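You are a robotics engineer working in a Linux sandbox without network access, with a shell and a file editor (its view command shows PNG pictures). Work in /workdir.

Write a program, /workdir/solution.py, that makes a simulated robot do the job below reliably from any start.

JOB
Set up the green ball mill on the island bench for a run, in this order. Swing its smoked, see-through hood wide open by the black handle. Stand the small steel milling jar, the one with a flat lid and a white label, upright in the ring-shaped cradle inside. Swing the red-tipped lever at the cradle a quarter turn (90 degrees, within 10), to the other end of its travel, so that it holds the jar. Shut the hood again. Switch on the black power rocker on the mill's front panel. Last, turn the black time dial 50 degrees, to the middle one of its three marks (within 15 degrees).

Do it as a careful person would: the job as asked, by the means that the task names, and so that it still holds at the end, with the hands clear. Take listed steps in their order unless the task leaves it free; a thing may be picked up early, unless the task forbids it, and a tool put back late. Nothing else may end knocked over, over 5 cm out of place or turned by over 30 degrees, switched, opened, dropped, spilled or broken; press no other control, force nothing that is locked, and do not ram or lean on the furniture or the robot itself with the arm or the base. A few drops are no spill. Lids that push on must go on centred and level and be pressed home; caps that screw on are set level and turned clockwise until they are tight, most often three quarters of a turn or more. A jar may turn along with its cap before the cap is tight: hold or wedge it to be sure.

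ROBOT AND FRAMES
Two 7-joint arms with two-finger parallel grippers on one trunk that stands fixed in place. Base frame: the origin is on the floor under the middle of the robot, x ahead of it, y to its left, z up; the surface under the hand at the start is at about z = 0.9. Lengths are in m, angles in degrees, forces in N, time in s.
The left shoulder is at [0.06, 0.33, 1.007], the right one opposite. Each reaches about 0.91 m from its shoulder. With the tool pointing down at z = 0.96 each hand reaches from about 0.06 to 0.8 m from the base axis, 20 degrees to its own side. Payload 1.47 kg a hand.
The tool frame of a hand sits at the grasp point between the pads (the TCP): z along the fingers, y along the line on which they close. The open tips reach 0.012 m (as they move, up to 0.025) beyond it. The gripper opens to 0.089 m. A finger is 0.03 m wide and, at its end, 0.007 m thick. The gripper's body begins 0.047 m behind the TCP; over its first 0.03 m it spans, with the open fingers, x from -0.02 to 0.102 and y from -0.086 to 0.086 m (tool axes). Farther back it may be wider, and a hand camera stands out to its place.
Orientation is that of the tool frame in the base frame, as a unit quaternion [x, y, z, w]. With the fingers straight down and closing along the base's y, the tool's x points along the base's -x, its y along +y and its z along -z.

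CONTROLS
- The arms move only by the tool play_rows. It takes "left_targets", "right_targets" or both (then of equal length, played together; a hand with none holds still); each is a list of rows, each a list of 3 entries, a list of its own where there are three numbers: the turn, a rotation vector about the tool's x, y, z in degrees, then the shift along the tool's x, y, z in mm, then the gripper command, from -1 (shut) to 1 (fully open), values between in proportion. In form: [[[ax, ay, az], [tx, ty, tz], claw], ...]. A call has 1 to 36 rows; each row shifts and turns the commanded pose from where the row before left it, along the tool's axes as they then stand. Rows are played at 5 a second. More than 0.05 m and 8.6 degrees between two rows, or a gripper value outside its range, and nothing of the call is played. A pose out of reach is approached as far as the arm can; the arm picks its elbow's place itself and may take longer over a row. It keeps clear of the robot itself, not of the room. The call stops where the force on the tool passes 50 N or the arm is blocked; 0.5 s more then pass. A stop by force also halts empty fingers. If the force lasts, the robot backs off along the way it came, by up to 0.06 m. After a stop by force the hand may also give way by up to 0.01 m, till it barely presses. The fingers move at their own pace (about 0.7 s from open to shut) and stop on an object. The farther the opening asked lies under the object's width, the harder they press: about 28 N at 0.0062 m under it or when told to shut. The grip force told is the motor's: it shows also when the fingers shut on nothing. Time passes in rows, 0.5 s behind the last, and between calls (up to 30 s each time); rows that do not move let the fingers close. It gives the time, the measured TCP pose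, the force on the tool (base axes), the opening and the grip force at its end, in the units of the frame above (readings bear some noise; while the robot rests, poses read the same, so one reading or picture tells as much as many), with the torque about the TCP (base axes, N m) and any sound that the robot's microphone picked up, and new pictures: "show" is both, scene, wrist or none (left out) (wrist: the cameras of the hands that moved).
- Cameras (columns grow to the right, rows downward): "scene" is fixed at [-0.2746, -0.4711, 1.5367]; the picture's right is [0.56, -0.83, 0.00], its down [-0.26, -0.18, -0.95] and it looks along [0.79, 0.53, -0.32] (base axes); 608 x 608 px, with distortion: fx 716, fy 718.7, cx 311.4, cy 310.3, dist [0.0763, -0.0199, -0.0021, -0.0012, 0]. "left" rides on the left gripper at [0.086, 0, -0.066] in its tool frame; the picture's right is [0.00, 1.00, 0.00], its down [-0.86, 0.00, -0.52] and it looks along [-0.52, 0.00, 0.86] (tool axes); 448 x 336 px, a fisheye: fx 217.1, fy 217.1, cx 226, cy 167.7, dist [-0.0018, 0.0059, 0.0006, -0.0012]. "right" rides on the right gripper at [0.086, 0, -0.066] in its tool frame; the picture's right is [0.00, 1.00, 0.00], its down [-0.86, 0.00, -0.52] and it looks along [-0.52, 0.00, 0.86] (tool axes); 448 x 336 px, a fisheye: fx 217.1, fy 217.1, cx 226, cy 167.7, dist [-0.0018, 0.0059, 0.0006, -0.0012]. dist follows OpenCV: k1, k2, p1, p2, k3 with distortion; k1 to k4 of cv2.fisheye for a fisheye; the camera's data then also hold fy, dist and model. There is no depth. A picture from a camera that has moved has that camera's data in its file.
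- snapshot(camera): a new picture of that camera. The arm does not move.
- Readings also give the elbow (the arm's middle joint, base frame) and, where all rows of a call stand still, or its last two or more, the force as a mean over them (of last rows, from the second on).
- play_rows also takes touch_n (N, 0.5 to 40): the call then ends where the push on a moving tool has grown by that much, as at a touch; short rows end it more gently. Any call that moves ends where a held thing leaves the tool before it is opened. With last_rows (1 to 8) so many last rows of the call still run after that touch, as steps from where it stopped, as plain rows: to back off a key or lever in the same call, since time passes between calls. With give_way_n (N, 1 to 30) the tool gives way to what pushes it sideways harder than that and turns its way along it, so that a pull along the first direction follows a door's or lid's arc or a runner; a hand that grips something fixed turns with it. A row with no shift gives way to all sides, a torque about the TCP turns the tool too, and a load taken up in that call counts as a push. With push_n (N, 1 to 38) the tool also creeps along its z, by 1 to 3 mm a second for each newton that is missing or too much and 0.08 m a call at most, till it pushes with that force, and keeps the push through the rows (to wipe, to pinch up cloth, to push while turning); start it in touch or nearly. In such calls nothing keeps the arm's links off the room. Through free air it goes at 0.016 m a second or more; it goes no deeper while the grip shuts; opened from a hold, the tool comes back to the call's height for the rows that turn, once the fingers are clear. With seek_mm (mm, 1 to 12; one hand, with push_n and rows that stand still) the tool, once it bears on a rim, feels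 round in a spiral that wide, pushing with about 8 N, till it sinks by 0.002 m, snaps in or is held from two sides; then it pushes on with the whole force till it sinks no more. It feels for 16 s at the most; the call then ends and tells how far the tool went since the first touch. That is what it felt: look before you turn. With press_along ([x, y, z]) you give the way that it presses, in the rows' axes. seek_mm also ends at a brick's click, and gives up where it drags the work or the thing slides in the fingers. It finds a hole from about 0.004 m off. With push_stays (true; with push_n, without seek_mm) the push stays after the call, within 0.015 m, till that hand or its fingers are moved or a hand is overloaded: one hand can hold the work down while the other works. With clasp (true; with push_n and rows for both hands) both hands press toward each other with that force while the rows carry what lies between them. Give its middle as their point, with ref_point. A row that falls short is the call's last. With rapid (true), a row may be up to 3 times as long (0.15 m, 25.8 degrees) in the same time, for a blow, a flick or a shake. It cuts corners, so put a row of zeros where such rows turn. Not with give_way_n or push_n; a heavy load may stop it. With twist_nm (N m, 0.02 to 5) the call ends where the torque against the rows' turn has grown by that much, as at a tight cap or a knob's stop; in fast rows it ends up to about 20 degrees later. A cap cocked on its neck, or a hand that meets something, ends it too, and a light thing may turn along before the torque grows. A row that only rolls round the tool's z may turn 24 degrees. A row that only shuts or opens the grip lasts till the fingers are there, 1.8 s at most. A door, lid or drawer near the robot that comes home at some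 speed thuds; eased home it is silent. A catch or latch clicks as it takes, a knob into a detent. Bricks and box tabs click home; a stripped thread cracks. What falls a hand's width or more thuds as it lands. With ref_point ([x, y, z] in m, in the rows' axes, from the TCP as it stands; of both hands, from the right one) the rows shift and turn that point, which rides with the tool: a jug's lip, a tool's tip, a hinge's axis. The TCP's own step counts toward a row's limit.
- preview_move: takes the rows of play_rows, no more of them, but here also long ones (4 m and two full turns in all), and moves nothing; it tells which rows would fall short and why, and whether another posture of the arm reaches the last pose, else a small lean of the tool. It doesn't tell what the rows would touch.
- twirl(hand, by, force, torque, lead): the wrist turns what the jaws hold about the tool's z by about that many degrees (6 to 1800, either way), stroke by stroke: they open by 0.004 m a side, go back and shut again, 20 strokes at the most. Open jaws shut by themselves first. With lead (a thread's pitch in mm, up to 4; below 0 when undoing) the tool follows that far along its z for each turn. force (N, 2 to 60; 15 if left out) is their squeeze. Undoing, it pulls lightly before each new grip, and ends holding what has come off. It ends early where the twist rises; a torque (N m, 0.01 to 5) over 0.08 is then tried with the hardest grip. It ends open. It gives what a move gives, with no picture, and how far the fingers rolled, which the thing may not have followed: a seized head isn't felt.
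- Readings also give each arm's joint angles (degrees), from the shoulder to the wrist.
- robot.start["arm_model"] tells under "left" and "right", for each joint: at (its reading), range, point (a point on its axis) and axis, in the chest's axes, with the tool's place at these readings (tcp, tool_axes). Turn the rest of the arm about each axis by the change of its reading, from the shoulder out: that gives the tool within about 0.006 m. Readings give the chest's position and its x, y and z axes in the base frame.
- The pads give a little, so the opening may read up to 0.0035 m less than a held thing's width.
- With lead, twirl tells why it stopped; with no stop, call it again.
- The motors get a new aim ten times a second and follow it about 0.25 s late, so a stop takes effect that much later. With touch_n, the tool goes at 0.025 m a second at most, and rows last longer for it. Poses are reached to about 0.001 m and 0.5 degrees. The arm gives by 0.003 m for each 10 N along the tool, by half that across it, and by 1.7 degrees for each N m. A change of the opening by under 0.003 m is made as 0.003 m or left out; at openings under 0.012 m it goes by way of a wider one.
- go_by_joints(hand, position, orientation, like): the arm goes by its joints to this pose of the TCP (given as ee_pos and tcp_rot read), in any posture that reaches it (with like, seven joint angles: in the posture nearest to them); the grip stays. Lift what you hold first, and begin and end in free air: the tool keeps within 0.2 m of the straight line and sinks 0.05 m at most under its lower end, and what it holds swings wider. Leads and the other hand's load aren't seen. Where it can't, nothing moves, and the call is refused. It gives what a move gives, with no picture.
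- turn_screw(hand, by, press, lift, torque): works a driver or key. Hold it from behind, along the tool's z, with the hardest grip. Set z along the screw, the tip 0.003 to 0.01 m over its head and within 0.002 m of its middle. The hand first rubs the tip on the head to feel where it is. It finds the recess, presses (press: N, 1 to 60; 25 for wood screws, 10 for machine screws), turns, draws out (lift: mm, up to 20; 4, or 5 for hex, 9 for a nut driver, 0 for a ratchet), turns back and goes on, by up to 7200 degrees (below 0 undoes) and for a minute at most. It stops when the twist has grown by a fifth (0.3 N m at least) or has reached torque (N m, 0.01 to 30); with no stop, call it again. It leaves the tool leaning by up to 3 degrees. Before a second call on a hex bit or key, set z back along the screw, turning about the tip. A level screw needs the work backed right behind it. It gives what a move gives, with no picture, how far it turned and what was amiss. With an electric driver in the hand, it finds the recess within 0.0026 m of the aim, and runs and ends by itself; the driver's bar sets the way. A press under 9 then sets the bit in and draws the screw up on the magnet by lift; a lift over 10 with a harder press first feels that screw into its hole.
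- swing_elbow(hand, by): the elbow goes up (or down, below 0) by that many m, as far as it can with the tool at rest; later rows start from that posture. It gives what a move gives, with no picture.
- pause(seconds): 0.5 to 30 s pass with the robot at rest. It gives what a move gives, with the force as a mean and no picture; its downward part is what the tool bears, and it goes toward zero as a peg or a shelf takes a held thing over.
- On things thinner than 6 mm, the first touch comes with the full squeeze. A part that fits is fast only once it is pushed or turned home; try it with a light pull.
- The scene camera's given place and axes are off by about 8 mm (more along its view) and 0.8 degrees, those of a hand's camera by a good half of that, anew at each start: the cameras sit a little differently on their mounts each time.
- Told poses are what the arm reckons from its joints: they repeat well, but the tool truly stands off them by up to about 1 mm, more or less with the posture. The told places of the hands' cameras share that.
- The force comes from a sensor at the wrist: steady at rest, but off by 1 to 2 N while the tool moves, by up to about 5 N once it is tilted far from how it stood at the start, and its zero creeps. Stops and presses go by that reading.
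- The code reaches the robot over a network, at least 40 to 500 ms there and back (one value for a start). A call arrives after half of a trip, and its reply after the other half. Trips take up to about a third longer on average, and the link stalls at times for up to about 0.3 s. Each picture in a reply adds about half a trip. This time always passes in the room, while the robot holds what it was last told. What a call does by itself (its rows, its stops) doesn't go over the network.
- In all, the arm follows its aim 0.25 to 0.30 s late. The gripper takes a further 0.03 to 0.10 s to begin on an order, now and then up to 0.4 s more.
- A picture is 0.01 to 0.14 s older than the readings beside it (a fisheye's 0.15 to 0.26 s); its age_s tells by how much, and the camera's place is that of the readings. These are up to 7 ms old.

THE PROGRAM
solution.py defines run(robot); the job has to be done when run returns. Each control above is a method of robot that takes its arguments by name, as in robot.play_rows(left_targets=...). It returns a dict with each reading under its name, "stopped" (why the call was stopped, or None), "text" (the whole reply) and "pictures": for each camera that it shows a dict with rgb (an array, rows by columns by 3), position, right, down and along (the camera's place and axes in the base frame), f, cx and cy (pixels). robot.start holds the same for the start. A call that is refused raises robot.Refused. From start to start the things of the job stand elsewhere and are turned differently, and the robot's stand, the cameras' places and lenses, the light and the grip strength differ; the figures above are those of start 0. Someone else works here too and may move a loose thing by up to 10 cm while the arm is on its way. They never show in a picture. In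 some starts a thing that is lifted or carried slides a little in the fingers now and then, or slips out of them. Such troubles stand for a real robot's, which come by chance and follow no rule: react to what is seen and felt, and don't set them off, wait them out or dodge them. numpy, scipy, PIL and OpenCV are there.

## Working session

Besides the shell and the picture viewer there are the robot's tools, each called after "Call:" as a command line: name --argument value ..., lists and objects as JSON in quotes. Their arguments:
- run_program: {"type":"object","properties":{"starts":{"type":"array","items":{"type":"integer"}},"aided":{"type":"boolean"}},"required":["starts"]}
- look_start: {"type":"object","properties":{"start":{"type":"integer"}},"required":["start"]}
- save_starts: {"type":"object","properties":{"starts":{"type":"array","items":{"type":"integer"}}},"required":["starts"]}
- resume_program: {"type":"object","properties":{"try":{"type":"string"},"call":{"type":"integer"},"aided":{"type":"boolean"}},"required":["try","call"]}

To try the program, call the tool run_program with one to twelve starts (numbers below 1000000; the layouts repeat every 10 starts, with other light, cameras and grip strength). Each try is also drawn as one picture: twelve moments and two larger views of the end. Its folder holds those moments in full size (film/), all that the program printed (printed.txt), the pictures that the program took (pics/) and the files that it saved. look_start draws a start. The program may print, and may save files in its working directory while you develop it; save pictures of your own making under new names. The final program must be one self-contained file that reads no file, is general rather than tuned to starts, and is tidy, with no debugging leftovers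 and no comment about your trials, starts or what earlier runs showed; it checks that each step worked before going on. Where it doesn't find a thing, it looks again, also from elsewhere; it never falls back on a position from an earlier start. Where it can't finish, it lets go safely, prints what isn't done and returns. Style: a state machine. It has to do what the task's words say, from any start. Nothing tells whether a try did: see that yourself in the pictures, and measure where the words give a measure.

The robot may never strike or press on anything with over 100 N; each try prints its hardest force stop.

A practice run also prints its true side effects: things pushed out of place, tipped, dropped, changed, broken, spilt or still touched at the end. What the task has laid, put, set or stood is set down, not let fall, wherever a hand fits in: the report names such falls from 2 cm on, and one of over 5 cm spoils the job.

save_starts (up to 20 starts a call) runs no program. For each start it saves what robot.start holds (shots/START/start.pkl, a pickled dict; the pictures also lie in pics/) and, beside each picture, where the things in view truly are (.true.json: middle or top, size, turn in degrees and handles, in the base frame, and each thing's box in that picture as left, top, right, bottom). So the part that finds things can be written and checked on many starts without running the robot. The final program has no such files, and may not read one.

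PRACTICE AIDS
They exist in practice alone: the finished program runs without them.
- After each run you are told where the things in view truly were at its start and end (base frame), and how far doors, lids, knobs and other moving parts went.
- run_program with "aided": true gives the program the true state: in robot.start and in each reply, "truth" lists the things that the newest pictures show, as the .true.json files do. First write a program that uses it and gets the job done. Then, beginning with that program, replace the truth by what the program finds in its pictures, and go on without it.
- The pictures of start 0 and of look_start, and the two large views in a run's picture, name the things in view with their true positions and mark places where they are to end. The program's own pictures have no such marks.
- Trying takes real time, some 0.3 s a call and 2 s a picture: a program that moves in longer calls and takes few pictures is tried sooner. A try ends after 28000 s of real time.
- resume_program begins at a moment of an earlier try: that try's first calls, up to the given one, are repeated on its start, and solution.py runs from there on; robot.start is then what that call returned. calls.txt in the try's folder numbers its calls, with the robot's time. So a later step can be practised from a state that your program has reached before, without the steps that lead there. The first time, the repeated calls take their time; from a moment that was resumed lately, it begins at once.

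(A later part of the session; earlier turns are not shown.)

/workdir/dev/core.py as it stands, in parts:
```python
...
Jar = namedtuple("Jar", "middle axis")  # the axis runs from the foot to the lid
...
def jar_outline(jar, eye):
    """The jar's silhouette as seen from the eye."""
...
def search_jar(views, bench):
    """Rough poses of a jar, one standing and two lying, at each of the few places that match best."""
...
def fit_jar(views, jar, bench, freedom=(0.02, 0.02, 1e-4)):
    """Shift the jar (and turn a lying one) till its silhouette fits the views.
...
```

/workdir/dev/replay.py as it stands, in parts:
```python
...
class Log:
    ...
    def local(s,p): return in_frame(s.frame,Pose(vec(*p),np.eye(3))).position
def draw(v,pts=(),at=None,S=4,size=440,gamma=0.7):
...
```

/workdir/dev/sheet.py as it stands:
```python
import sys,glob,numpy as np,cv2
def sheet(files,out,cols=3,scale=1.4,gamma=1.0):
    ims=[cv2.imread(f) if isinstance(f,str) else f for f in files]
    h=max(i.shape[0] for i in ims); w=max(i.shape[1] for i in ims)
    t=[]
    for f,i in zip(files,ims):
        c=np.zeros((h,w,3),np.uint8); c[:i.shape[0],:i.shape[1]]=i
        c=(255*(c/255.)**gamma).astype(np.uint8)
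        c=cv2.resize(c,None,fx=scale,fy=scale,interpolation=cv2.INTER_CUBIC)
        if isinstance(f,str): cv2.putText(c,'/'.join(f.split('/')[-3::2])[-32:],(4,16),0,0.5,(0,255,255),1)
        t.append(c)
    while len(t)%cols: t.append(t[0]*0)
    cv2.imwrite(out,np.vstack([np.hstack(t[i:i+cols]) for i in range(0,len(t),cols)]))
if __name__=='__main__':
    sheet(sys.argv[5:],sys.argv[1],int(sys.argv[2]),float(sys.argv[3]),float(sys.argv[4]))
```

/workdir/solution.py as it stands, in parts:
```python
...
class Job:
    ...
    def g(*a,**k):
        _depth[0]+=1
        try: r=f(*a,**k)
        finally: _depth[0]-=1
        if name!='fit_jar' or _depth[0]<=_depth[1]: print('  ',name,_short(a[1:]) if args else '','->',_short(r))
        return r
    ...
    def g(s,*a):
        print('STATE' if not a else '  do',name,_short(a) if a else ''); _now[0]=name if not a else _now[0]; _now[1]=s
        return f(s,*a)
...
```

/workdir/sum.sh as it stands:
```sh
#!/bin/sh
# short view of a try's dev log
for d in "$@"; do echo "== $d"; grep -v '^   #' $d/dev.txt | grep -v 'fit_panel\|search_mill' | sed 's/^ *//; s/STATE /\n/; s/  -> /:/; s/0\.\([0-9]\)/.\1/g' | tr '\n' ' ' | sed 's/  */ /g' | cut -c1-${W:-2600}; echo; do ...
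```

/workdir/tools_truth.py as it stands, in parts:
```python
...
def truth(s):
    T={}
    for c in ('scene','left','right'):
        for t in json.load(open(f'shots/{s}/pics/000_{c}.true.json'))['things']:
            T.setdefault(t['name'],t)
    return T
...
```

Call:
run_program --starts '[37,38,35,32]' --aided true

```text
start 37: the program ran to its end; ended at 178 s after 111 calls; force stops 0; side effects: none; picture: runs/010_start37/film.png
truly, at the start (base frame, m): mill hood middle [0.662, -0.14, 1.103], turned to -0.0 degrees (shut 0.0, open 80.0); milling jar middle [0.457, 0.0, 0.929], turned -18.0 degrees; ball mill power switch middle [0.506, -0.04, 0.987], turned to -7.0 degrees (shut -7.0, open 7.0); ball mill time dial middle [0.5, -0.25, 0.984], turned to -0.0 degrees (shut 0.0, open 100.0); pellet press pump handle middle [0.569, 0.22, 1.182], turned to -0.0 degrees (shut 0.0, open 30.0); pellet press release valve middle [0.506, 0.3, 0.957], turned to 90.0 degrees (shut 0.0, open 90.0); pellet press ram middle [0.65, 0.36, 1.016], slid to -0.0 (shut 0.0, open 0.012); stirring rod middle [0.39, 0.3, 0.903], turned -88.0 degrees; pellet die middle [0.42, 0.55, 0.935], turned -90.0 degrees; polished weld mount middle [0.41, 0.64, 0.909], turned -90.0 degrees
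truly, at the end (base frame, m): mill hood middle [0.662, -0.14, 1.103], turned to -0.0 degrees (shut 0.0, open 80.0); ball mill power switch middle [0.506, -0.04, 0.988], turned to 7.0 degrees (shut -7.0, open 7.0); ball mill time dial middle [0.5, -0.25, 0.984], turned to 50.7 degrees (shut 0.0, open 100.0); pellet press pump handle middle [0.569, 0.22, 1.182], turned to -0.0 degrees (shut 0.0, open 30.0); powder vial middle [0.41, -0.566, 0.93], turned -90.0 degrees; ball mill start button middle [0.508, -0.312, 0.986], slid to -0.0 (shut 0.0, open 0.003)
truly, parts that move: mill hood turns from 0 (shut) to 80 (open) degrees: -0 at the start, -0 to 80 on the way, -0 at the end; ball mill power switch turns from -7 (shut) to 7 (open) degrees: -7 at the start, -7 to 7 on the way, 7 at the end; ball mill time dial turns from 0 (shut) to 100 (open) degrees: -0 at the start, -0 to 50.7 on the way, 50.7 at the end; pellet press pump handle turns from 0 (shut) to 30 (open) degrees: -0 at the start, -0 to -0 on the way, -0 at the end; pellet press release valve turns from 0 (shut) to 90 (open) degrees: 90 at the start, 90 to 90 on the way, 90 at the end; pellet press ram slides from 0 (shut) to 12 (open) mm: -0 at the start, -0 to -0 on the way, -0 at the end; ball mill start button slides from 0 (shut) to 3 (open) mm: -0 at the start, -0 to -0 on the way, -0 at the end; mill jar clamp turns from 0 (shut) to 90 (open) degrees: 0 at the start, 0 to 90 on the way, 90 at the end
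Could not shut the hood: the hood is not at its stop
The mill is set up for a run.
calls 111 cpu 5.9

start 38: the program ran to its end; ended at 222 s after 123 calls; force stops 0; side effects: none; picture: runs/010_start38/film.png
truly, at the start (base frame, m): mill hood middle [0.662, -0.09, 1.103], turned to -0.0 degrees (shut 0.0, open 80.0); milling jar middle [0.455, -0.117, 0.929], turned -95.0 degrees; ball mill power switch middle [0.506, 0.01, 0.987], turned to -7.0 degrees (shut -7.0, open 7.0); ball mill time dial middle [0.5, -0.2, 0.984], turned to -0.0 degrees (shut 0.0, open 100.0); pellet press pump handle middle [0.569, 0.27, 1.182], turned to -0.0 degrees (shut 0.0, open 30.0); pellet press release valve middle [0.506, 0.35, 0.957], turned to 90.0 degrees (shut 0.0, open 90.0); ball mill start button middle [0.508, -0.262, 0.986], slid to -0.0 (shut 0.0, open 0.003); pellet press ram middle [0.65, 0.41, 1.016], slid to -0.0 (shut 0.0, open 0.012); stirring rod middle [0.39, 0.35, 0.903], turned -88.0 degrees; powder vial middle [0.41, -0.504, 0.93], turned -90.0 degrees; micro spatula middle [0.41, -0.174, 0.901], turned -84.0 degrees; pellet die middle [0.42, 0.6, 0.935], turned -90.0 degrees; lab balance tare button middle [0.526, -0.63, 0.961], slid to -0.0 (shut 0.0, open 0.002)
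truly, at the end (base frame, m): mill hood middle [0.662, -0.09, 1.103], turned to -0.0 degrees (shut 0.0, open 80.0); ball mill power switch middle [0.506, 0.01, 0.988], turned to 7.0 degrees (shut -7.0, open 7.0); ball mill time dial middle [0.5, -0.2, 0.984], turned to 52.1 degrees (shut 0.0, open 100.0); pellet press pump handle middle [0.569, 0.27, 1.182], turned to -0.0 degrees (shut 0.0, open 30.0); powder vial middle [0.41, -0.504, 0.93], turned -90.0 degrees; lab balance tare button middle [0.526, -0.63, 0.961], slid to -0.0 (shut 0.0, open 0.002)
truly, parts that move: mill hood turns from 0 (shut) to 80 (open) degrees: -0 at the start, -0 to 80 on the way, -0 at the end; ball mill power switch turns from -7 (shut) to 7 (open) degrees: -7 at the start, -7 to 7 on the way, 7 at the end; ball mill time dial turns from 0 (shut) to 100 (open) degrees: -0 at the start, -0 to 52.1 on the way, 52.1 at the end; pellet press pump handle turns from 0 (shut) to 30 (open) degrees: -0 at the start, -0 to -0 on the way, -0 at the end; pellet press release valve turns from 0 (shut) to 90 (open) degrees: 90 at the start, 90 to 90 on the way, 90 at the end; ball mill start button slides from 0 (shut) to 3 (open) mm: -0 at the start, -0 to -0 on the way, -0 at the end; pellet press ram slides from 0 (shut) to 12 (open) mm: -0 at the start, -0 to -0 on the way, -0 at the end; lab balance tare button slides from 0 (shut) to 2 (open) mm: -0 at the start, -0 to -0 on the way, -0 at the end
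Could not shut the hood: the hood is not at its stop
The mill is set up for a run.
calls 123 cpu 11.5

start 35: the program ran to its end; ended at 233 s after 116 calls; force stops 0; side effects: none; picture: runs/010_start35/film.png
truly, at the start (base frame, m): mill hood middle [0.612, -0.09, 1.103], turned to -0.0 degrees (shut 0.0, open 80.0); milling jar middle [0.418, 0.268, 0.929], turned -31.0 degrees; ball mill power switch middle [0.456, 0.01, 0.987], turned to -7.0 degrees (shut -7.0, open 7.0); ball mill time dial middle [0.45, -0.2, 0.984], turned to -0.0 degrees (shut 0.0, open 100.0); pellet press pump handle middle [0.519, 0.27, 1.182], turned to -0.0 degrees (shut 0.0, open 30.0); ball mill start button middle [0.458, -0.262, 0.986], slid to -0.0 (shut 0.0, open 0.003); pellet press release valve middle [0.456, 0.35, 0.957], turned to 90.0 degrees (shut 0.0, open 90.0); powder vial middle [0.36, -0.396, 0.93], turned -90.0 degrees; stirring rod middle [0.34, 0.35, 0.903], turned -88.0 degrees; pellet press ram middle [0.6, 0.41, 1.016], slid to -0.0 (shut 0.0, open 0.012); micro spatula middle [0.36, -0.174, 0.901], turned -84.0 degrees; pellet die middle [0.37, 0.6, 0.935], turned -90.0 degrees; lab balance tare button middle [0.476, -0.63, 0.961], slid to -0.0 (shut 0.0, open 0.002); balance pan middle [0.596, -0.57, 0.993], turned -90.0 degrees
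truly, at the end (base frame, m): mill hood middle [0.612, -0.09, 1.103], turned to -0.0 degrees (shut 0.0, open 80.0); ball mill power switch middle [0.456, 0.01, 0.988], turned to 7.0 degrees (shut -7.0, open 7.0); ball mill time dial middle [0.45, -0.2, 0.984], turned to 50.2 degrees (shut 0.0, open 100.0); pellet press pump handle middle [0.519, 0.27, 1.182], turned to -0.0 degrees (shut 0.0, open 30.0); powder vial middle [0.36, -0.396, 0.93], turned -90.0 degrees; lab balance tare button middle [0.476, -0.63, 0.961], slid to -0.0 (shut 0.0, open 0.002); lab balance side door middle [0.595, -0.671, 1.092], slid to 0.0 (shut 0.0, open 0.108); ball mill start button middle [0.458, -0.262, 0.986], slid to -0.0 (shut 0.0, open 0.003)
truly, parts that move: mill hood turns from 0 (shut) to 80 (open) degrees: -0 at the start, -0 to 80 on the way, -0 at the end; ball mill power switch turns from -7 (shut) to 7 (open) degrees: -7 at the start, -7 to 7 on the way, 7 at the end; ball mill time dial turns from 0 (shut) to 100 (open) degrees: -0 at the start, -0 to 50.2 on the way, 50.2 at the end; pellet press pump handle turns from 0 (shut) to 30 (open) degrees: -0 at the start, -0 to -0 on the way, -0 at the end; ball mill start button slides from 0 (shut) to 3 (open) mm: -0 at the start, -0 to -0 on the way, -0 at the end; pellet press release valve turns from 0 (shut) to 90 (open) degrees: 90 at the start, 90 to 90 on the way, 90 at the end; pellet press ram slides from 0 (shut) to 12 (open) mm: -0 at the start, -0 to -0 on the way, -0 at the end; lab balance tare button slides from 0 (shut) to 2 (open) mm: -0 at the start, -0 to -0 on the way, -0 at the end
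Could not shut the hood: the hood is not at its stop
The mill is set up for a run.
calls 116 cpu 5.9

start 32: the program ran to its end; ended at 191 s after 117 calls; force stops 0; side effects: none; picture: runs/010_start32/film.png
truly, at the start (base frame, m): mill hood middle [0.562, -0.09, 1.103], turned to -0.0 degrees (shut 0.0, open 80.0); milling jar middle [0.333, 0.063, 0.929], turned 78.0 degrees; ball mill power switch middle [0.406, 0.01, 0.987], turned to -7.0 degrees (shut -7.0, open 7.0); ball mill time dial middle [0.4, -0.2, 0.984], turned to -0.0 degrees (shut 0.0, open 100.0); pellet press pump handle middle [0.469, 0.27, 1.182], turned to -0.0 degrees (shut 0.0, open 30.0); ball mill start button middle [0.408, -0.262, 0.986], slid to -0.0 (shut 0.0, open 0.003); pellet press release valve middle [0.406, 0.35, 0.957], turned to 90.0 degrees (shut 0.0, open 90.0); powder vial middle [0.31, -0.402, 0.93], turned -90.0 degrees; pellet press ram middle [0.55, 0.41, 1.016], slid to -0.0 (shut 0.0, open 0.012); stirring rod middle [0.29, 0.35, 0.903], turned -88.0 degrees; micro spatula middle [0.31, -0.174, 0.901], turned -84.0 degrees; balance pan middle [0.546, -0.57, 0.993], turned -90.0 degrees; pellet die middle [0.32, 0.6, 0.935], turned -90.0 degrees; lab balance tare button middle [0.426, -0.63, 0.961], slid to -0.0 (shut 0.0, open 0.002); lab balance side door middle [0.545, -0.671, 1.092], slid to 0.0 (shut 0.0, open 0.108)
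truly, at the end (base frame, m): mill hood middle [0.562, -0.09, 1.103], turned to -0.0 degrees (shut 0.0, open 80.0); ball mill power switch middle [0.406, 0.01, 0.988], turned to 7.0 degrees (shut -7.0, open 7.0); ball mill time dial middle [0.4, -0.2, 0.984], turned to 50.5 degrees (shut 0.0, open 100.0); pellet press pump handle middle [0.469, 0.27, 1.182], turned to -0.0 degrees (shut 0.0, open 30.0); powder vial middle [0.31, -0.402, 0.93], turned -90.0 degrees; lab balance side door middle [0.545, -0.671, 1.092], slid to 0.0 (shut 0.0, open 0.108); lab balance tare button middle [0.426, -0.63, 0.961], slid to -0.0 (shut 0.0, open 0.002); ball mill start button middle [0.408, -0.262, 0.986], slid to -0.0 (shut 0.0, open 0.003); balance pan middle [0.546, -0.57, 0.993], turned -90.0 degrees
truly, parts that move: mill hood turns from 0 (shut) to 80 (open) degrees: -0 at the start, -0 to 80 on the way, -0 at the end; ball mill power switch turns from -7 (shut) to 7 (open) degrees: -7 at the start, -7 to 7 on the way, 7 at the end; ball mill time dial turns from 0 (shut) to 100 (open) degrees: -0 at the start, -0 to 50.5 on the way, 50.5 at the end; pellet press pump handle turns from 0 (shut) to 30 (open) degrees: -0 at the start, -0 to -0 on the way, -0 at the end; ball mill start button slides from 0 (shut) to 3 (open) mm: -0 at the start, -0 to -0 on the way, -0 at the end; pellet press release valve turns from 0 (shut) to 90 (open) degrees: 90 at the start, 90 to 90 on the way, 90 at the end; pellet press ram slides from 0 (shut) to 12 (open) mm: -0 at the start, -0 to -0 on the way, -0 at the end; lab balance tare button slides from 0 (shut) to 2 (open) mm: -0 at the start, -0 to -0 on the way, -0 at the end
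Could not shut the hood: the hood is not at its stop
The mill is set up for a run.
calls 117 cpu 10.2
```

```bash
cd /workdir && ./sum.sh runs/010_start3*; sed -n '/STATE SEAT/,/STATE SWITCH/p' runs/010_start37/dev.txt | cut -c1-170
```

```text
== runs/010_start32
 RAISE_HANDS FIND_MILL OPEN_HOOD hood_angle:-.750 hood_angle:79.750 CHECK_CRADLE empty_cradle:[-.1229 -.0004 .004 ] FIND_JAR empty_cradle:[-.1222 -.0001 .004 ] spot_jar:Jar([-.3393 .1523 -.111 ],[0. 0. 1.]) empty_cradle:[-.1222 -.0001 .004 ] spot_jar:None empty_cradle:[-.1223 -.0011 .004 ] spot_jar:Jar([-.3393 .1529 -.111 ],[0. 0. 1.]) empty_cradle:[-.1223 -.0011 .004 ] spot_jar:Jar([-.34 .1531 -.111 ],[0. 0. 1.]) PICK_JAR do take_jar ((60, 30, .078)) fit_jar (Jar([-.3397 .1529 -.111 ],[0. 0. 1.]), (1.000)) shift [ .0003 -.0002 0. ] fit_jar (Jar([-.3394 .1531 -.111 ],[0. 0. 1.]), (.914)) shift [ .0004 .0002 -0. ] SEAT_JAR fit_jar (Jar([-.16 .1315 .046 ],[0. 0. 1.]), (.871)) shift [-.0003 .0012 -.002 ] CHECK_CRADLE empty_cradle:None fit_jar (Jar([-.125 -0. .033],[0. 0. 1.]), (.673)) shift [-.0021 .0004 -0. ] SWING_LEVER lever_angle:-1.368 lever_angle:89.740 SHUT_HOOD hood_angle:78.500 hood_angle:5.250 Could not shut the hood: the hood is not at its stop SHUT_HOOD hood_angle:5.250 hood_angle:-.750 SWITCH_ON display_lit:True CHANGE_HANDS TURN_DIAL pointer_angle:-46.558 pointer_angle:-47.388 TURN_DIAL pointer_angle:-2.204 pointer_angle:.013 CLEAR_HANDS The mill is set up for a run. 

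== runs/010_start35
 RAISE_HANDS FIND_MILL OPEN_HOOD hood_angle:-.750 hood_angle:8.000 CHECK_CRADLE empty_cradle:[-.1226 -.0002 .004 ] FIND_JAR empty_cradle:[-.1222 -.0002 .004 ] spot_jar:Jar([-.3047 .3543 -.111 ],[0. 0. 1.]) empty_cradle:[-.1222 -.0002 .004 ] spot_jar:Jar([-.305 .3576 -.111 ],[0. 0. 1.]) PICK_JAR do take_jar ((52, 30, .078)) fit_jar (Jar([-.3045 .358 -.111 ],[0. 0. 1.]), (.998)) shift [.0005 .0004 0. ] fit_jar (Jar([-.3041 .358 -.111 ],[0. 0. 1.]), (.991)) shift [ .0004 -0. -0. ] SEAT_JAR fit_jar (Jar([-.1608 .1307 .0502],[0. 0. 1.]), (.826)) shift [-.0004 .0004 -.0009] CHECK_CRADLE empty_cradle:None fit_jar (Jar([-.1239 .0011 .033 ],[0. 0. 1.]), (.715)) shift [-.0013 .0014 0. ] SWING_LEVER lever_angle:-.203 lever_angle:89.865 SHUT_HOOD hood_angle:79.000 hood_angle:4.500 Could not shut the hood: the hood is not at its stop SHUT_HOOD hood_angle:4.500 hood_angle:-.750 SWITCH_ON display_lit:False display_lit:True CHANGE_HANDS TURN_DIAL pointer_angle:-46.899 pointer_angle:-49.596 TURN_DIAL pointer_angle:-1.036 pointer_angle:.000 CLEAR_HANDS The mill is set up for a run. 

== runs/010_start37
 RAISE_HANDS FIND_MILL OPEN_HOOD hood_angle:-.750 hood_angle:8.250 CHECK_CRADLE empty_cradle:[-.1226 .0003 .004 ] FIND_JAR empty_cradle:[-.1224 .0006 .004 ] spot_jar:Jar([-.3172 .1397 -.111 ],[0. 0. 1.]) empty_cradle:[-.1224 .0006 .004 ] spot_jar:Jar([-.3175 .1401 -.111 ],[0. 0. 1.]) PICK_JAR do take_jar ((60, 0, .078)) fit_jar (Jar([-.3161 .1391 -.111 ],[0. 0. 1.]), (.750)) shift [ .0014 -.001 0. ] fit_jar (Jar([-.3154 .1402 -.111 ],[0. 0. 1.]), (.921)) shift [ .0007 .0011 -0. ] SEAT_JAR fit_jar (Jar([-.1585 .1273 .0495],[0. 0. 1.]), (.718)) shift [ .0014 -.0013 .0006] CHECK_CRADLE empty_cradle:None fit_jar (Jar([-.124 -.0002 .033 ],[0. 0. 1.]), (.690)) shift [-.0014 -.0005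 0. ] SWING_LEVER lever_angle:.638 lever_angle:88.274 SHUT_HOOD hood_angle:78.750 hood_angle:5.000 Could not shut the hood: the hood is not at its stop SHUT_HOOD hood_angle:5.000 hood_angle:-.750 SWITCH_ON display_lit:True CHANGE_HANDS TURN_DIAL pointer_angle:-47.492 pointer_angle:-5.023 TURN_DIAL pointer_angle:.424 pointer_angle:2.562 CLEAR_HANDS The mill is set up for a run. 

== runs/010_start38
 RAISE_HANDS FIND_MILL OPEN_HOOD hood_angle:-.500 hood_angle:79.750 CHECK_CRADLE empty_cradle:[-.123 .0004 .004 ] FIND_JAR empty_cradle:[-.1217 .0001 .004 ] spot_jar:Jar([-.3198 -.0282 -.111 ],[ 0. 0. -1.]) empty_cradle:[-.1217 .0001 .004 ] spot_jar:Jar([-.3192 -.0286 -.111 ],[0. 0. 1.]) PICK_JAR do take_jar ((60, 0, .078)) fit_jar (Jar([-.3179 -.0272 -.111 ],[0. 0. 1.]), (.944)) shift [.0014 .0014 0. ] fit_jar (Jar([-.3214 -.0252 -.111 ],[0. 0. 1.]), (.377)) shift [-.0035 .002 -0. ] FIND_JAR empty_cradle:[-.1224 -0. .004 ] spot_jar:Jar([-.3772 .047 -.111 ],[0. 0. 1.]) empty_cradle:[-.1224 -0. .004 ] spot_jar:Jar([-.3775 .0468 -.111 ],[0. 0. 1.]) PICK_JAR do take_jar ((60, 45, .078)) fit_jar (Jar([-.3777 .0475 -.111 ],[0. 0. 1.]), (.999)) shift [-.0002 .0007 0. ] fit_jar (Jar([-.3775 .0477 -.111 ],[0. 0. 1.]), (.870)) shift [.0002 .0002 0. ] SEAT_JAR fit_jar (Jar([-.1578 .1292 .0509],[0. 0. 1.]), (.807)) shift [ .0016 -.0007 .0015] CHECK_CRADLE empty_cradle:None fit_jar (Jar([-.125 .0004 .033 ],[0. 0. 1.]), (.805)) shift [-.0019 -.0001 -0. ] SWING_LEVER lever_angle:-.312 lever_angle:89.599 SHUT_HOOD hood_angle:78.750 hood_angle:5.000 Could not shut the hood: the hood is not at its stop SHUT_HOOD hood_angle:5.000 hood_angle:-.500 SWITCH_ON display_lit:True CHANGE_HANDS TURN_DIAL pointer_angle:-49.527 pointer_angle:-49.385 TURN_DIAL pointer_angle:-.147 pointer_angle:.379 CLEAR_HANDS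 The mill is set up for a run. 

STATE SEAT_JAR 
   #45 r n21 t72.8 p[0.6062, -0.0187, 1.1223] F[0.2, -0.5, -3.4] w0.0439 g25.5 q[-38, 28, 82, 92, -29, 55, 2] 
   #46 snap {'hood': 80.0, 'clamp': 0.0, 'switch': -7.0, 'dial': -0.0} ([0.613, -0.014, 1.089], 0, 27.0)
   fit_jar (Jar([-0.1585  0.1273  0.0495],[0. 0. 1.]), (0.718)) shift [ 0.0014 -0.0013  0.0006]
   #47 r n9 t75.3 p[0.6479, -0.1489, 1.1509] F[0.6, -0.7, -3.3] w0.0439 g26.0 q[-41, 46, 88, 70, -28, 80, -41] 
   #48 r n19 t79.5 p[0.6472, -0.1491, 1.1062] F[0.1, -0.2, -2.6] w0.0439 g26.0 q[-46, 47, 89, 80, -28, 73, -42] row 18 (right hand): TOUCH
   #49 r n1 t80.4 p[0.6472, -0.1491, 1.1064] F[0.4, -0.5, -0.4] w0.0564 g0.2 q[-46, 47, 89, 80, -28, 73, -42] 
   #50 r n5 t82.0 p[0.6453, -0.1564, 1.1646] F[0.5, -0.6, -0.6] w0.0564 g0.1 q[-42, 44, 88, 68, -26, 82, -43] 
STATE CHECK_CRADLE 
   #52 r n9 t84.6 p[0.5876, -0.1415, 1.1742] F[-0.3, -0.8, -0.4] w0.0888 g0.1 q[-103, 24, 130, 119, -38, 32, 26] 
   #53 snap {'hood': 80.0, 'clamp': 0.0, 'switch': -7.0, 'dial': -0.0} ([0.65, -0.143, 1.073], 0, 57.0)
   empty_cradle  -> None
   fit_jar (Jar([-0.124  -0.0002  0.033 ],[0. 0. 1.]), (0.690)) shift [-0.0014 -0.0005  0.    ]
STATE SWING_LEVER 
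   #55 r n2 t85.8 p[0.5865, -0.1409, 1.1751] F[-0.3, -0.6, -0.4] w0.0888 g0.0 q[-103, 24, 130, 119, -38, 33, 26] 
   #56 snap {'hood': 80.0, 'clamp': 0.0, 'switch': -7.0, 'dial': -0.0} ([0.65, -0.143, 1.073], 0, 57.0)
   lever_angle  -> 0.638
   #57 r n5 t87.5 p[0.5882, -0.2375, 1.17] F[0.2, -1.4, -0.9] w0.0 g20.9 q[-93, 61, 113, 127, -42, 25, -13] 
   #58 r n6 t89.2 p[0.593, -0.2296, 1.1299] F[-0.1, -1.4, -0.8] w0.0 g20.8 q[-92, 60, 108, 131, -44, 18, -12] 
   #59 r n24 t94.6 p[0.6111, -0.1608, 1.1329] F[-13.1, -12.0, 2.5] w0.0 g21.2 q[-83, 48, 104, 127, -44, 10, -6] 
   #60 r n23 t98.2 p[0.6254, -0.1487, 1.1329] F[-4.6, -4.2, 0.3] w0.0 g21.0 q[-78, 47, 100, 124, -43, 9, -6] row 15 (right hand): TOUCH
   #61 r n4 t99.6 p[0.6094, -0.1613, 1.134] F[0.5, -1.2, -0.8] w0.0 g21.1 q[-83, 49, 104, 128, -44, 10, -6] 
   #62 r n2 t100.5 p[0.6025, -0.1678, 1.1682] F[0.3, -1.3, -1.0] w0.0 g20.9 q[-86, 50, 110, 126, -42, 16, -6] 
   #64 r n5 t102.2 p[0.5878, -0.1413, 1.1747] F[-0.4, -0.5, -0.4] w0.0883 g0.0 q[-102, 25, 129, 119, -39, 32, 26] 
   #65 snap {'hood': 80.0, 'clamp': 90.0, 'switch': -7.0, 'dial': -0.0} ([0.65, -0.142, 1.073], 0, 57.0)
   lever_angle  -> 88.274
STATE SHUT_HOOD 
   #66 r n9 t104.7 p[0.6023, -0.142, 1.3198] F[-0.7, -1.0, -0.4] w0.0305 g0.0 q[-97, 18, 134, 98, -56, 51, -18] 
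   #67 snap {'hood': 80.0, 'clamp': 90.0, 'switch': -7.0, 'dial': -0.0} ([0.65, -0.142, 1.073], 0, 57.0)
   hood_angle  -> 78.750
   #69 r n5 t106.5 p[0.7296, -0.1327, 1.3269] F[-1.1, -1.1, -0.1] w0.0305 g0.0 q[-118, -25, 124, 64, -11, 47, -60] 
   #70 r n8 t109.3 p[0.7724, -0.1447, 1.3015] F[-1.1, -1.1, 0.0] w0.0305 g0.1 q[-129, -33, 128, 57, -3, 45, -64] 
   #71 r n1 t110.3 p[0.7724, -0.1448, 1.3018] F[-0.3, -0.9, 0.8] w0.0101 g26.1 q[-129, -33, 128, 57, -3, 46, -64] 
   #72 r n33 t117.5 p[0.5154, -0.1441, 1.1324] F[-8.0, -3.9, 4.6] w0.0101 g26.0 q[-91, 34, 141, 137, -96, 70, 8] 
   #73 r n26 t118.5 p[0.5141, -0.1442, 1.1289] F[-5.7, -4.1, -0.1] w0.0101 g25.8 q[-91, 34, 141, 138, -97, 70, 9] row 2 (right hand): TOUCH
   #74 r n1 t120.1 p[0.5141, -0.1442, 1.1288] F[-0.8, -1.6, 0.0] w0.0257 g0.1 q[-91, 34, 141, 138, -97, 70, 9] 
   #75 r n5 t121.7 p[0.4695, -0.1329, 1.1477] F[-0.9, -1.6, 0.0] w0.0257 g0.1 q[-90, 38, 149, 140, -92, 78, 7] 
   #76 snap {'hood': 5.8, 'switch': -7.0, 'dial': -0.0} ([0.65, -0.142, 1.073], 0, 57.0)
   hood_angle  -> 5.000
Could not shut the hood: the hood is not at its stop
   #77 r n5 t123.4 p[0.4237, -0.123, 1.1649] F[-0.9, -1.5, -0.3] w0.0257 g0.0 q[-89, 40, 157, 140, -86, 85, 6] 
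STATE SHUT_HOOD 
   #78 snap {'hood': 5.8, 'switch': -7.0, 'dial': -0.0} ([0.65, -0.142, 1.073], 0, 57.0)
   hood_angle  -> 5.000
   #80 r n3 t124.7 p[0.4717, -0.1338, 1.1425] F[-1.0, -1.5, 0.0] w0.0295 g0.0 q[-91, 38, 148, 140, -92, 77, 8] 
   #81 r n8 t127.5 p[0.5173, -0.1433, 1.1259] F[-1.4, -1.5, -0.2] w0.0295 g0.0 q[-90, 34, 139, 137, -97, 70, 10] 
   #82 r n1 t128.7 p[0.5174, -0.1441, 1.1254] F[-1.2, -2.1, -0.2] w0.0101 g26.1 q[-90, 34, 139, 138, -97, 70, 9] 
   #83 r n2 t129.6 p[0.5173, -0.1441, 1.1253] F[1.3, -2.0, 0.1] w0.0101 g25.7 q[-90, 34, 139, 138, -97, 70, 9] 
   #84 r n26 t135.3 p[0.5105, -0.1443, 1.1022] F[-0.3, -2.5, 1.3] w0.0101 g25.8 q[-90, 33, 139, 142, -101, 70, 15] row 26 (right hand): TOUCH
   #85 r n1 t136.7 p[0.5105, -0.1444, 1.1021] F[-1.1, -1.7, -0.1] w0.0264 g0.0 q[-90, 33, 139, 142, -101, 70, 15] 
   #86 r n5 t138.3 p[0.4641, -0.1342, 1.1181] F[-1.1, -1.6, -0.2] w0.0264 g0.1 q[-89, 38, 148, 145, -95, 78, 13] 
   #87 snap {'hood': -0.0, 'switch': -7.0, 'dial': -0.0} ([0.65, -0.142, 1.073], 0, 57.0)
   hood_angle  -> -0.750
STATE SWITCH_ON 
```

```bash
cd /workdir && python3 - <<'E'
import pickle,numpy as np
np.set_printoptions(precision=2,suppress=True,linewidth=200)
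for d in ['008_start22','008_start25','008_start26','010_start32','010_start35','010_start37','010_start38']:
    L=pickle.load(open(f'runs/{d}/log.pkl','rb')); print(d)
    for n,(name,k,r) in enumerate(L):
        if name=='play_rows' and k.get('touch_n')in(8,16) and len(k.get('right_targets',[]))==26:
            p=L[n-1][2]; g=L[n-2][2]
            print('  ',n,'grip F',g['right_wrist_force'],'before F',p['right_wrist_force'],'rows',[np.round(np.array(x[1]),1).tolist() for x in k['right_targets'][:2]],np.round(k['right_targets'][0][0],2),'after',r['right_wrist_force'],(r['stopped'] or '')[:18])
E
for s in 32 35 38; do sed -n '/STATE SEAT/,/STATE CHECK/p' runs/010_start$s/dev.txt | grep 'TOUCH\|n1 ' | cut -c1-170; sed -n '/STATE SWITCH/,/STATE CHANGE/p' runs/010_start$s/dev.txt | grep 'TOUCH\|click' | cut -c1-170; done
```

```text
008_start22
   25 grip F [-0.7, 0.0, -0.3] before F [0.0, 1.4, -6.2] rows [[0.2, -0.1, 0.6], [0.3, 0.8, 1.4]] [-0.74 -0.37 -0.44] after [-1.6, 1.1, -7.7] stopped in row 17 
   79 grip F [-4.5, -2.0, -0.3] before F [-2.6, 3.2, 3.2] rows [[0.5, -4.3, 0.7], [0.0, -1.6, 0.0]] [ 0.63 -0.26  0.17] after [1.2, 1.0, 0.9] stopped in row 21 
008_start25
   25 grip F [0.4, 0.1, 2.0] before F [-3.7, -0.8, -0.5] rows [[1.4, 3.6, 0.1], [0.3, 0.8, 1.4]] [-0.49  0.85 -0.51] after [-0.4, -0.2, 1.1] stopped in row 19 
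   67 grip F [-4.5, -1.3, 0.7] before F [-1.7, 5.3, 3.2] rows [[-0.8, -6.2, 2.2], [0.0, -1.6, 0.0]] [ 0.56 -0.84 -0.03] after [-0.7, 0.3, 0.7] stopped in row 22 
008_start26
   25 grip F [-1.6, -0.2, -0.5] before F [-3.6, -2.4, -4.1] rows [[1.8, 2.3, -0.0], [0.3, 0.8, 1.4]] [-0.54  0.37 -0.48] after [-1.5, -1.2, -1.5] stopped in row 18 
   67 grip F [-3.8, -0.9, -0.6] before F [-2.2, 3.9, 2.5] rows [[-1.2, -5.9, 2.5], [0.0, -1.6, 0.0]] [ 0.64 -0.94  0.13] after [0.0, -0.6, -0.2] stopped in row 22 
010_start32
   25 grip F [-0.4, -2.6, 1.1] before F [-2.6, -1.0, -1.5] rows [[1.0, 2.6, 2.7], [0.3, 0.8, 1.4]] [-0.07  0.52 -0.48] after [-0.9, -1.6, -1.7] stopped in row 17 
   79 grip F [1.3, 0.1, 3.5] before F [-8.7, -2.0, 6.1] rows [[1.9, -3.4, 5.1], [0.0, -1.6, 0.0]] [ 0.18 -0.09  0.32] after [-4.6, -0.3, 1.4] stopped in row 2 (
   90 grip F [0.4, -1.1, 2.3] before F [-0.8, -3.5, 2.8] rows [[0.9, -0.9, 0.1], [0.0, -1.5, 0.1]] [ 0.01 -0.32  0.09] after [0.6, -3.2, 2.8] stopped in row 23 
010_start35
   25 grip F [-1.0, 0.3, 0.2] before F [-4.0, 1.3, -2.8] rows [[0.3, 3.6, 1.2], [0.3, 0.8, 1.4]] [-0.3   0.17 -0.49] after [-0.8, 0.9, -0.6] stopped in row 18 
   73 grip F [-0.7, 0.2, -0.1] before F [-5.4, -0.3, 3.6] rows [[1.1, -2.6, 2.2], [0.0, -1.6, 0.0]] [ 0.42 -0.19  0.3 ] after [-2.9, -0.3, -0.2] stopped in row 4 (
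   84 grip F [-0.4, 0.5, 0.4] before F [-0.9, -0.4, 0.0] rows [[-0.4, -1.4, 0.3], [0.0, -1.4, 0.1]] [ 0.05 -0.27  0.2 ] after [0.0, 2.9, 0.1] stopped in row 24 
010_start37
   25 grip F [-2.1, -1.7, 0.0] before F [-4.5, -0.1, -3.6] rows [[-0.6, 2.3, 1.5], [0.3, 0.8, 1.4]] [-0.54  0.24 -0.37] after [-1.3, -0.7, -1.5] stopped in row 19 
   73 grip F [-0.3, -0.9, 0.8] before F [-8.0, -3.9, 4.6] rows [[0.9, -3.1, 4.1], [0.0, -1.6, 0.0]] [0.34 0.4  0.37] after [-5.7, -4.1, -0.1] stopped in row 2 (
   84 grip F [-1.2, -2.1, -0.2] before F [1.3, -2.0, 0.1] rows [[-0.0, -1.4, 0.0], [0.0, -1.4, 0.1]] [0.05 0.2  0.28] after [-0.3, -2.5, 1.3] stopped in row 26 
010_start38
   25 grip F [-2.7, -4.6, -0.5] before F [-5.2, -2.7, -4.7] rows [[1.0, 1.2, 3.1], [0.3, 0.8, 1.4]] [-0.29  0.14 -0.47] after [-4.1, -4.0, -5.5] stopped in row 16 
   85 grip F [-0.2, -2.1, 0.3] before F [-4.5, 0.1, 2.6] rows [[-0.0, -4.0, 3.8], [0.0, -1.6, 0.0]] [ 0.63 -0.71  0.15] after [-6.4, -4.3, -0.6] stopped in row 3 (
   96 grip F [-2.0, -3.3, -0.5] before F [-5.3, -5.1, -0.5] rows [[-0.0, -1.6, 0.6], [0.0, -1.4, 0.1]] [-0.18 -0.02  0.24] after [-2.0, -2.9, 0.8] stopped in row 25 
   #54 r n19 t89.7 p[0.5484, -0.0974, 1.1065] F[0.1, -0.6, -2.3] w0.044 g21.7 q[-6, -1, 22, 103, 29, 65, -69] row 18 (right hand): TOUCH
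   #55 r n1 t90.7 p[0.5485, -0.0973, 1.1066] F[0.1, -0.5, 0.1] w0.0565 g0.0 q[-6, -1, 22, 103, 29, 65, -69] 
   #96 r n36 t157.6 p[0.3813, 0.0117, 1.005] F[0.2, -0.6, 0.9] w0.0 g15.7 q[-19, -53, 72, 141, 26, 32, 38] heard: click row 13 (right hand): TOUCH
   #48 r n19 t100.6 p[0.5984, -0.0956, 1.1058] F[0.2, -0.1, -2.7] w0.0435 g28.0 q[-110, -14, 114, 96, 51, 71, -83] row 18 (right hand): TOUCH
   #49 r n1 t101.9 p[0.5987, -0.0963, 1.1058] F[0.0, 0.1, 0.0] w0.0552 g0.0 q[-110, -14, 114, 96, 51, 71, -83] 
   #90 r n35 t182.5 p[0.4292, 0.0116, 1.0064] F[-1.9, -0.6, 0.6] w0.0 g22.5 q[-73, 15, 131, 132, -68, 52, 98] heard: click row 12 (right hand): TOUCH
   #95 r n35 t192.7 p[0.432, 0.0111, 1.0052] F[-0.9, 0.3, 0.7] w0.0 g22.3 q[-72, 15, 130, 131, -68, 53, 98] heard: click row 17 (right hand): TOUCH
   #60 r n19 t109.6 p[0.6478, -0.0978, 1.1065] F[1.3, 0.0, -2.2] w0.0432 g28.2 q[1, 19, 15, 78, 22, 69, -66] row 19 (right hand): TOUCH
   #61 r n1 t110.8 p[0.6479, -0.0977, 1.1068] F[1.4, 0.2, -0.1] w0.0547 g0.1 q[1, 19, 15, 78, 22, 69, -66] 
   #102 r n36 t184.7 p[0.4809, 0.0089, 1.0041] F[-1.3, -2.4, -0.2] w0.0 g22.3 q[1, -6, 45, 128, -53, 34, 86] heard: click row 12 (right hand): TOUCH
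```

```bash
cd /workdir && cat > dev/t10.py <<'E'
from replay import *
L=Log('runs/010_start32')
print(L.R)
ns=L.R[8:12]; ims=[]
t=L.local(L.truth[ns[0]]['milling jar']['centre'])
for a in (0,2):
  vs=[L.views[n] for n in ns[a:a+2]]
  print([ (j.middle,j.axis) for j in search_jar(vs,L.bench)][:3])
  f,sh=fit_jar(vs,Jar(t,Z),L.bench); print('true',t,f,sh)
  ims+= [draw(v,[jar_outline(f,v.eye).points],S=2) for v in vs]
cv2.imwrite('v/a.png',np.vstack([np.hstack(ims[:2]),np.hstack(ims[2:])]))
m=L.calls[0][2]['arm_model']['right']; print(m['range'])
for d in sorted(glob.glob('runs/010*')):
    C=pickle.load(open(d+'/log.pkl','rb')); E=np.array([r['right_elbow'] for n,k,r in C if 'right_elbow' in r]); Q=np.array([r['right_joint angles'] for n,k,r in C if 'right_elbow' in r])
    print(d,E.min(0),E.max(0),Q.min(0),Q.max(0))
E
python3 dev/t10.py
```

```text
[6, 9, 12, 15, 18, 19, 28, 32, 35, 38, 41, 44, 47, 49, 52, 59, 62, 71, 73, 82, 84, 93, 98]
[(array([-0.34 ,  0.154, -0.111]), array([0., 0., 1.])), (array([-0.332,  0.154, -0.119]), array([-0.5  ,  0.866,  0.   ])), (array([-0.344,  0.154, -0.119]), array([0.1736, 0.9848, 0.    ]))]
true [-0.34    0.1521 -0.1114] Jar(middle=array([-0.341 ,  0.1529, -0.1114]), axis=array([0., 0., 1.])) [np.float64(0.5010494666661081), np.float64(0.8620741083890365)]
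[(array([-0.34 ,  0.154, -0.111]), array([0., 0., 1.])), (array([-0.332,  0.154, -0.119]), array([1., 0., 0.])), (array([-0.332,  0.158, -0.119]), array([0.9397, 0.342 , 0.    ]))]
true [-0.34    0.1521 -0.1114] Jar(middle=array([-0.34  ,  0.1531, -0.1114]), axis=array([0., 0., 1.])) [np.float64(0.923279100937889), np.float64(0.7052095361279198)]
[[-175.0, 175.0], [-116.0, 118.0], [-175.0, 175.0], [-3.0, 181.0], [-175.0, 175.0], [-95.0, 178.0], [-175.0, 175.0]]
runs/010_start32 [-0.2031 -0.4689  1.1372] [ 0.1539 -0.2081  1.3022] [ -90.7  -69.8  -27.6   73.4  -66.4   16.4 -156.2] [ 57.5  10.7 104.9 157.2  79.5 136.1 109.1]
runs/010_start35 [-0.1802 -0.572   1.1561] [ 0.2038 -0.139   1.303 ] [-130.7  -63.3  -27.6   60.1  -93.5   -0.6 -156.3] [ 57.5  65.1 166.7 147.8  51.1 136.1 111.6]
runs/010_start37 [-0.1833 -0.58    1.146 ] [ 0.253  -0.18    1.3041] [-128.9  -69.1  -20.    38.6 -101.1    8.7 -164.7] [ 44.5  64.1 165.4 158.7  32.7 148.3 104. ]
runs/010_start38 [-0.159  -0.52    1.1851] [ 0.2601 -0.1768  1.305 ] [ -27.4  -60.9  -32.3   37.   -82.    20.6 -142.7] [ 80.2  37.9  79.  169.3  80.7 141.2 116.8]
```

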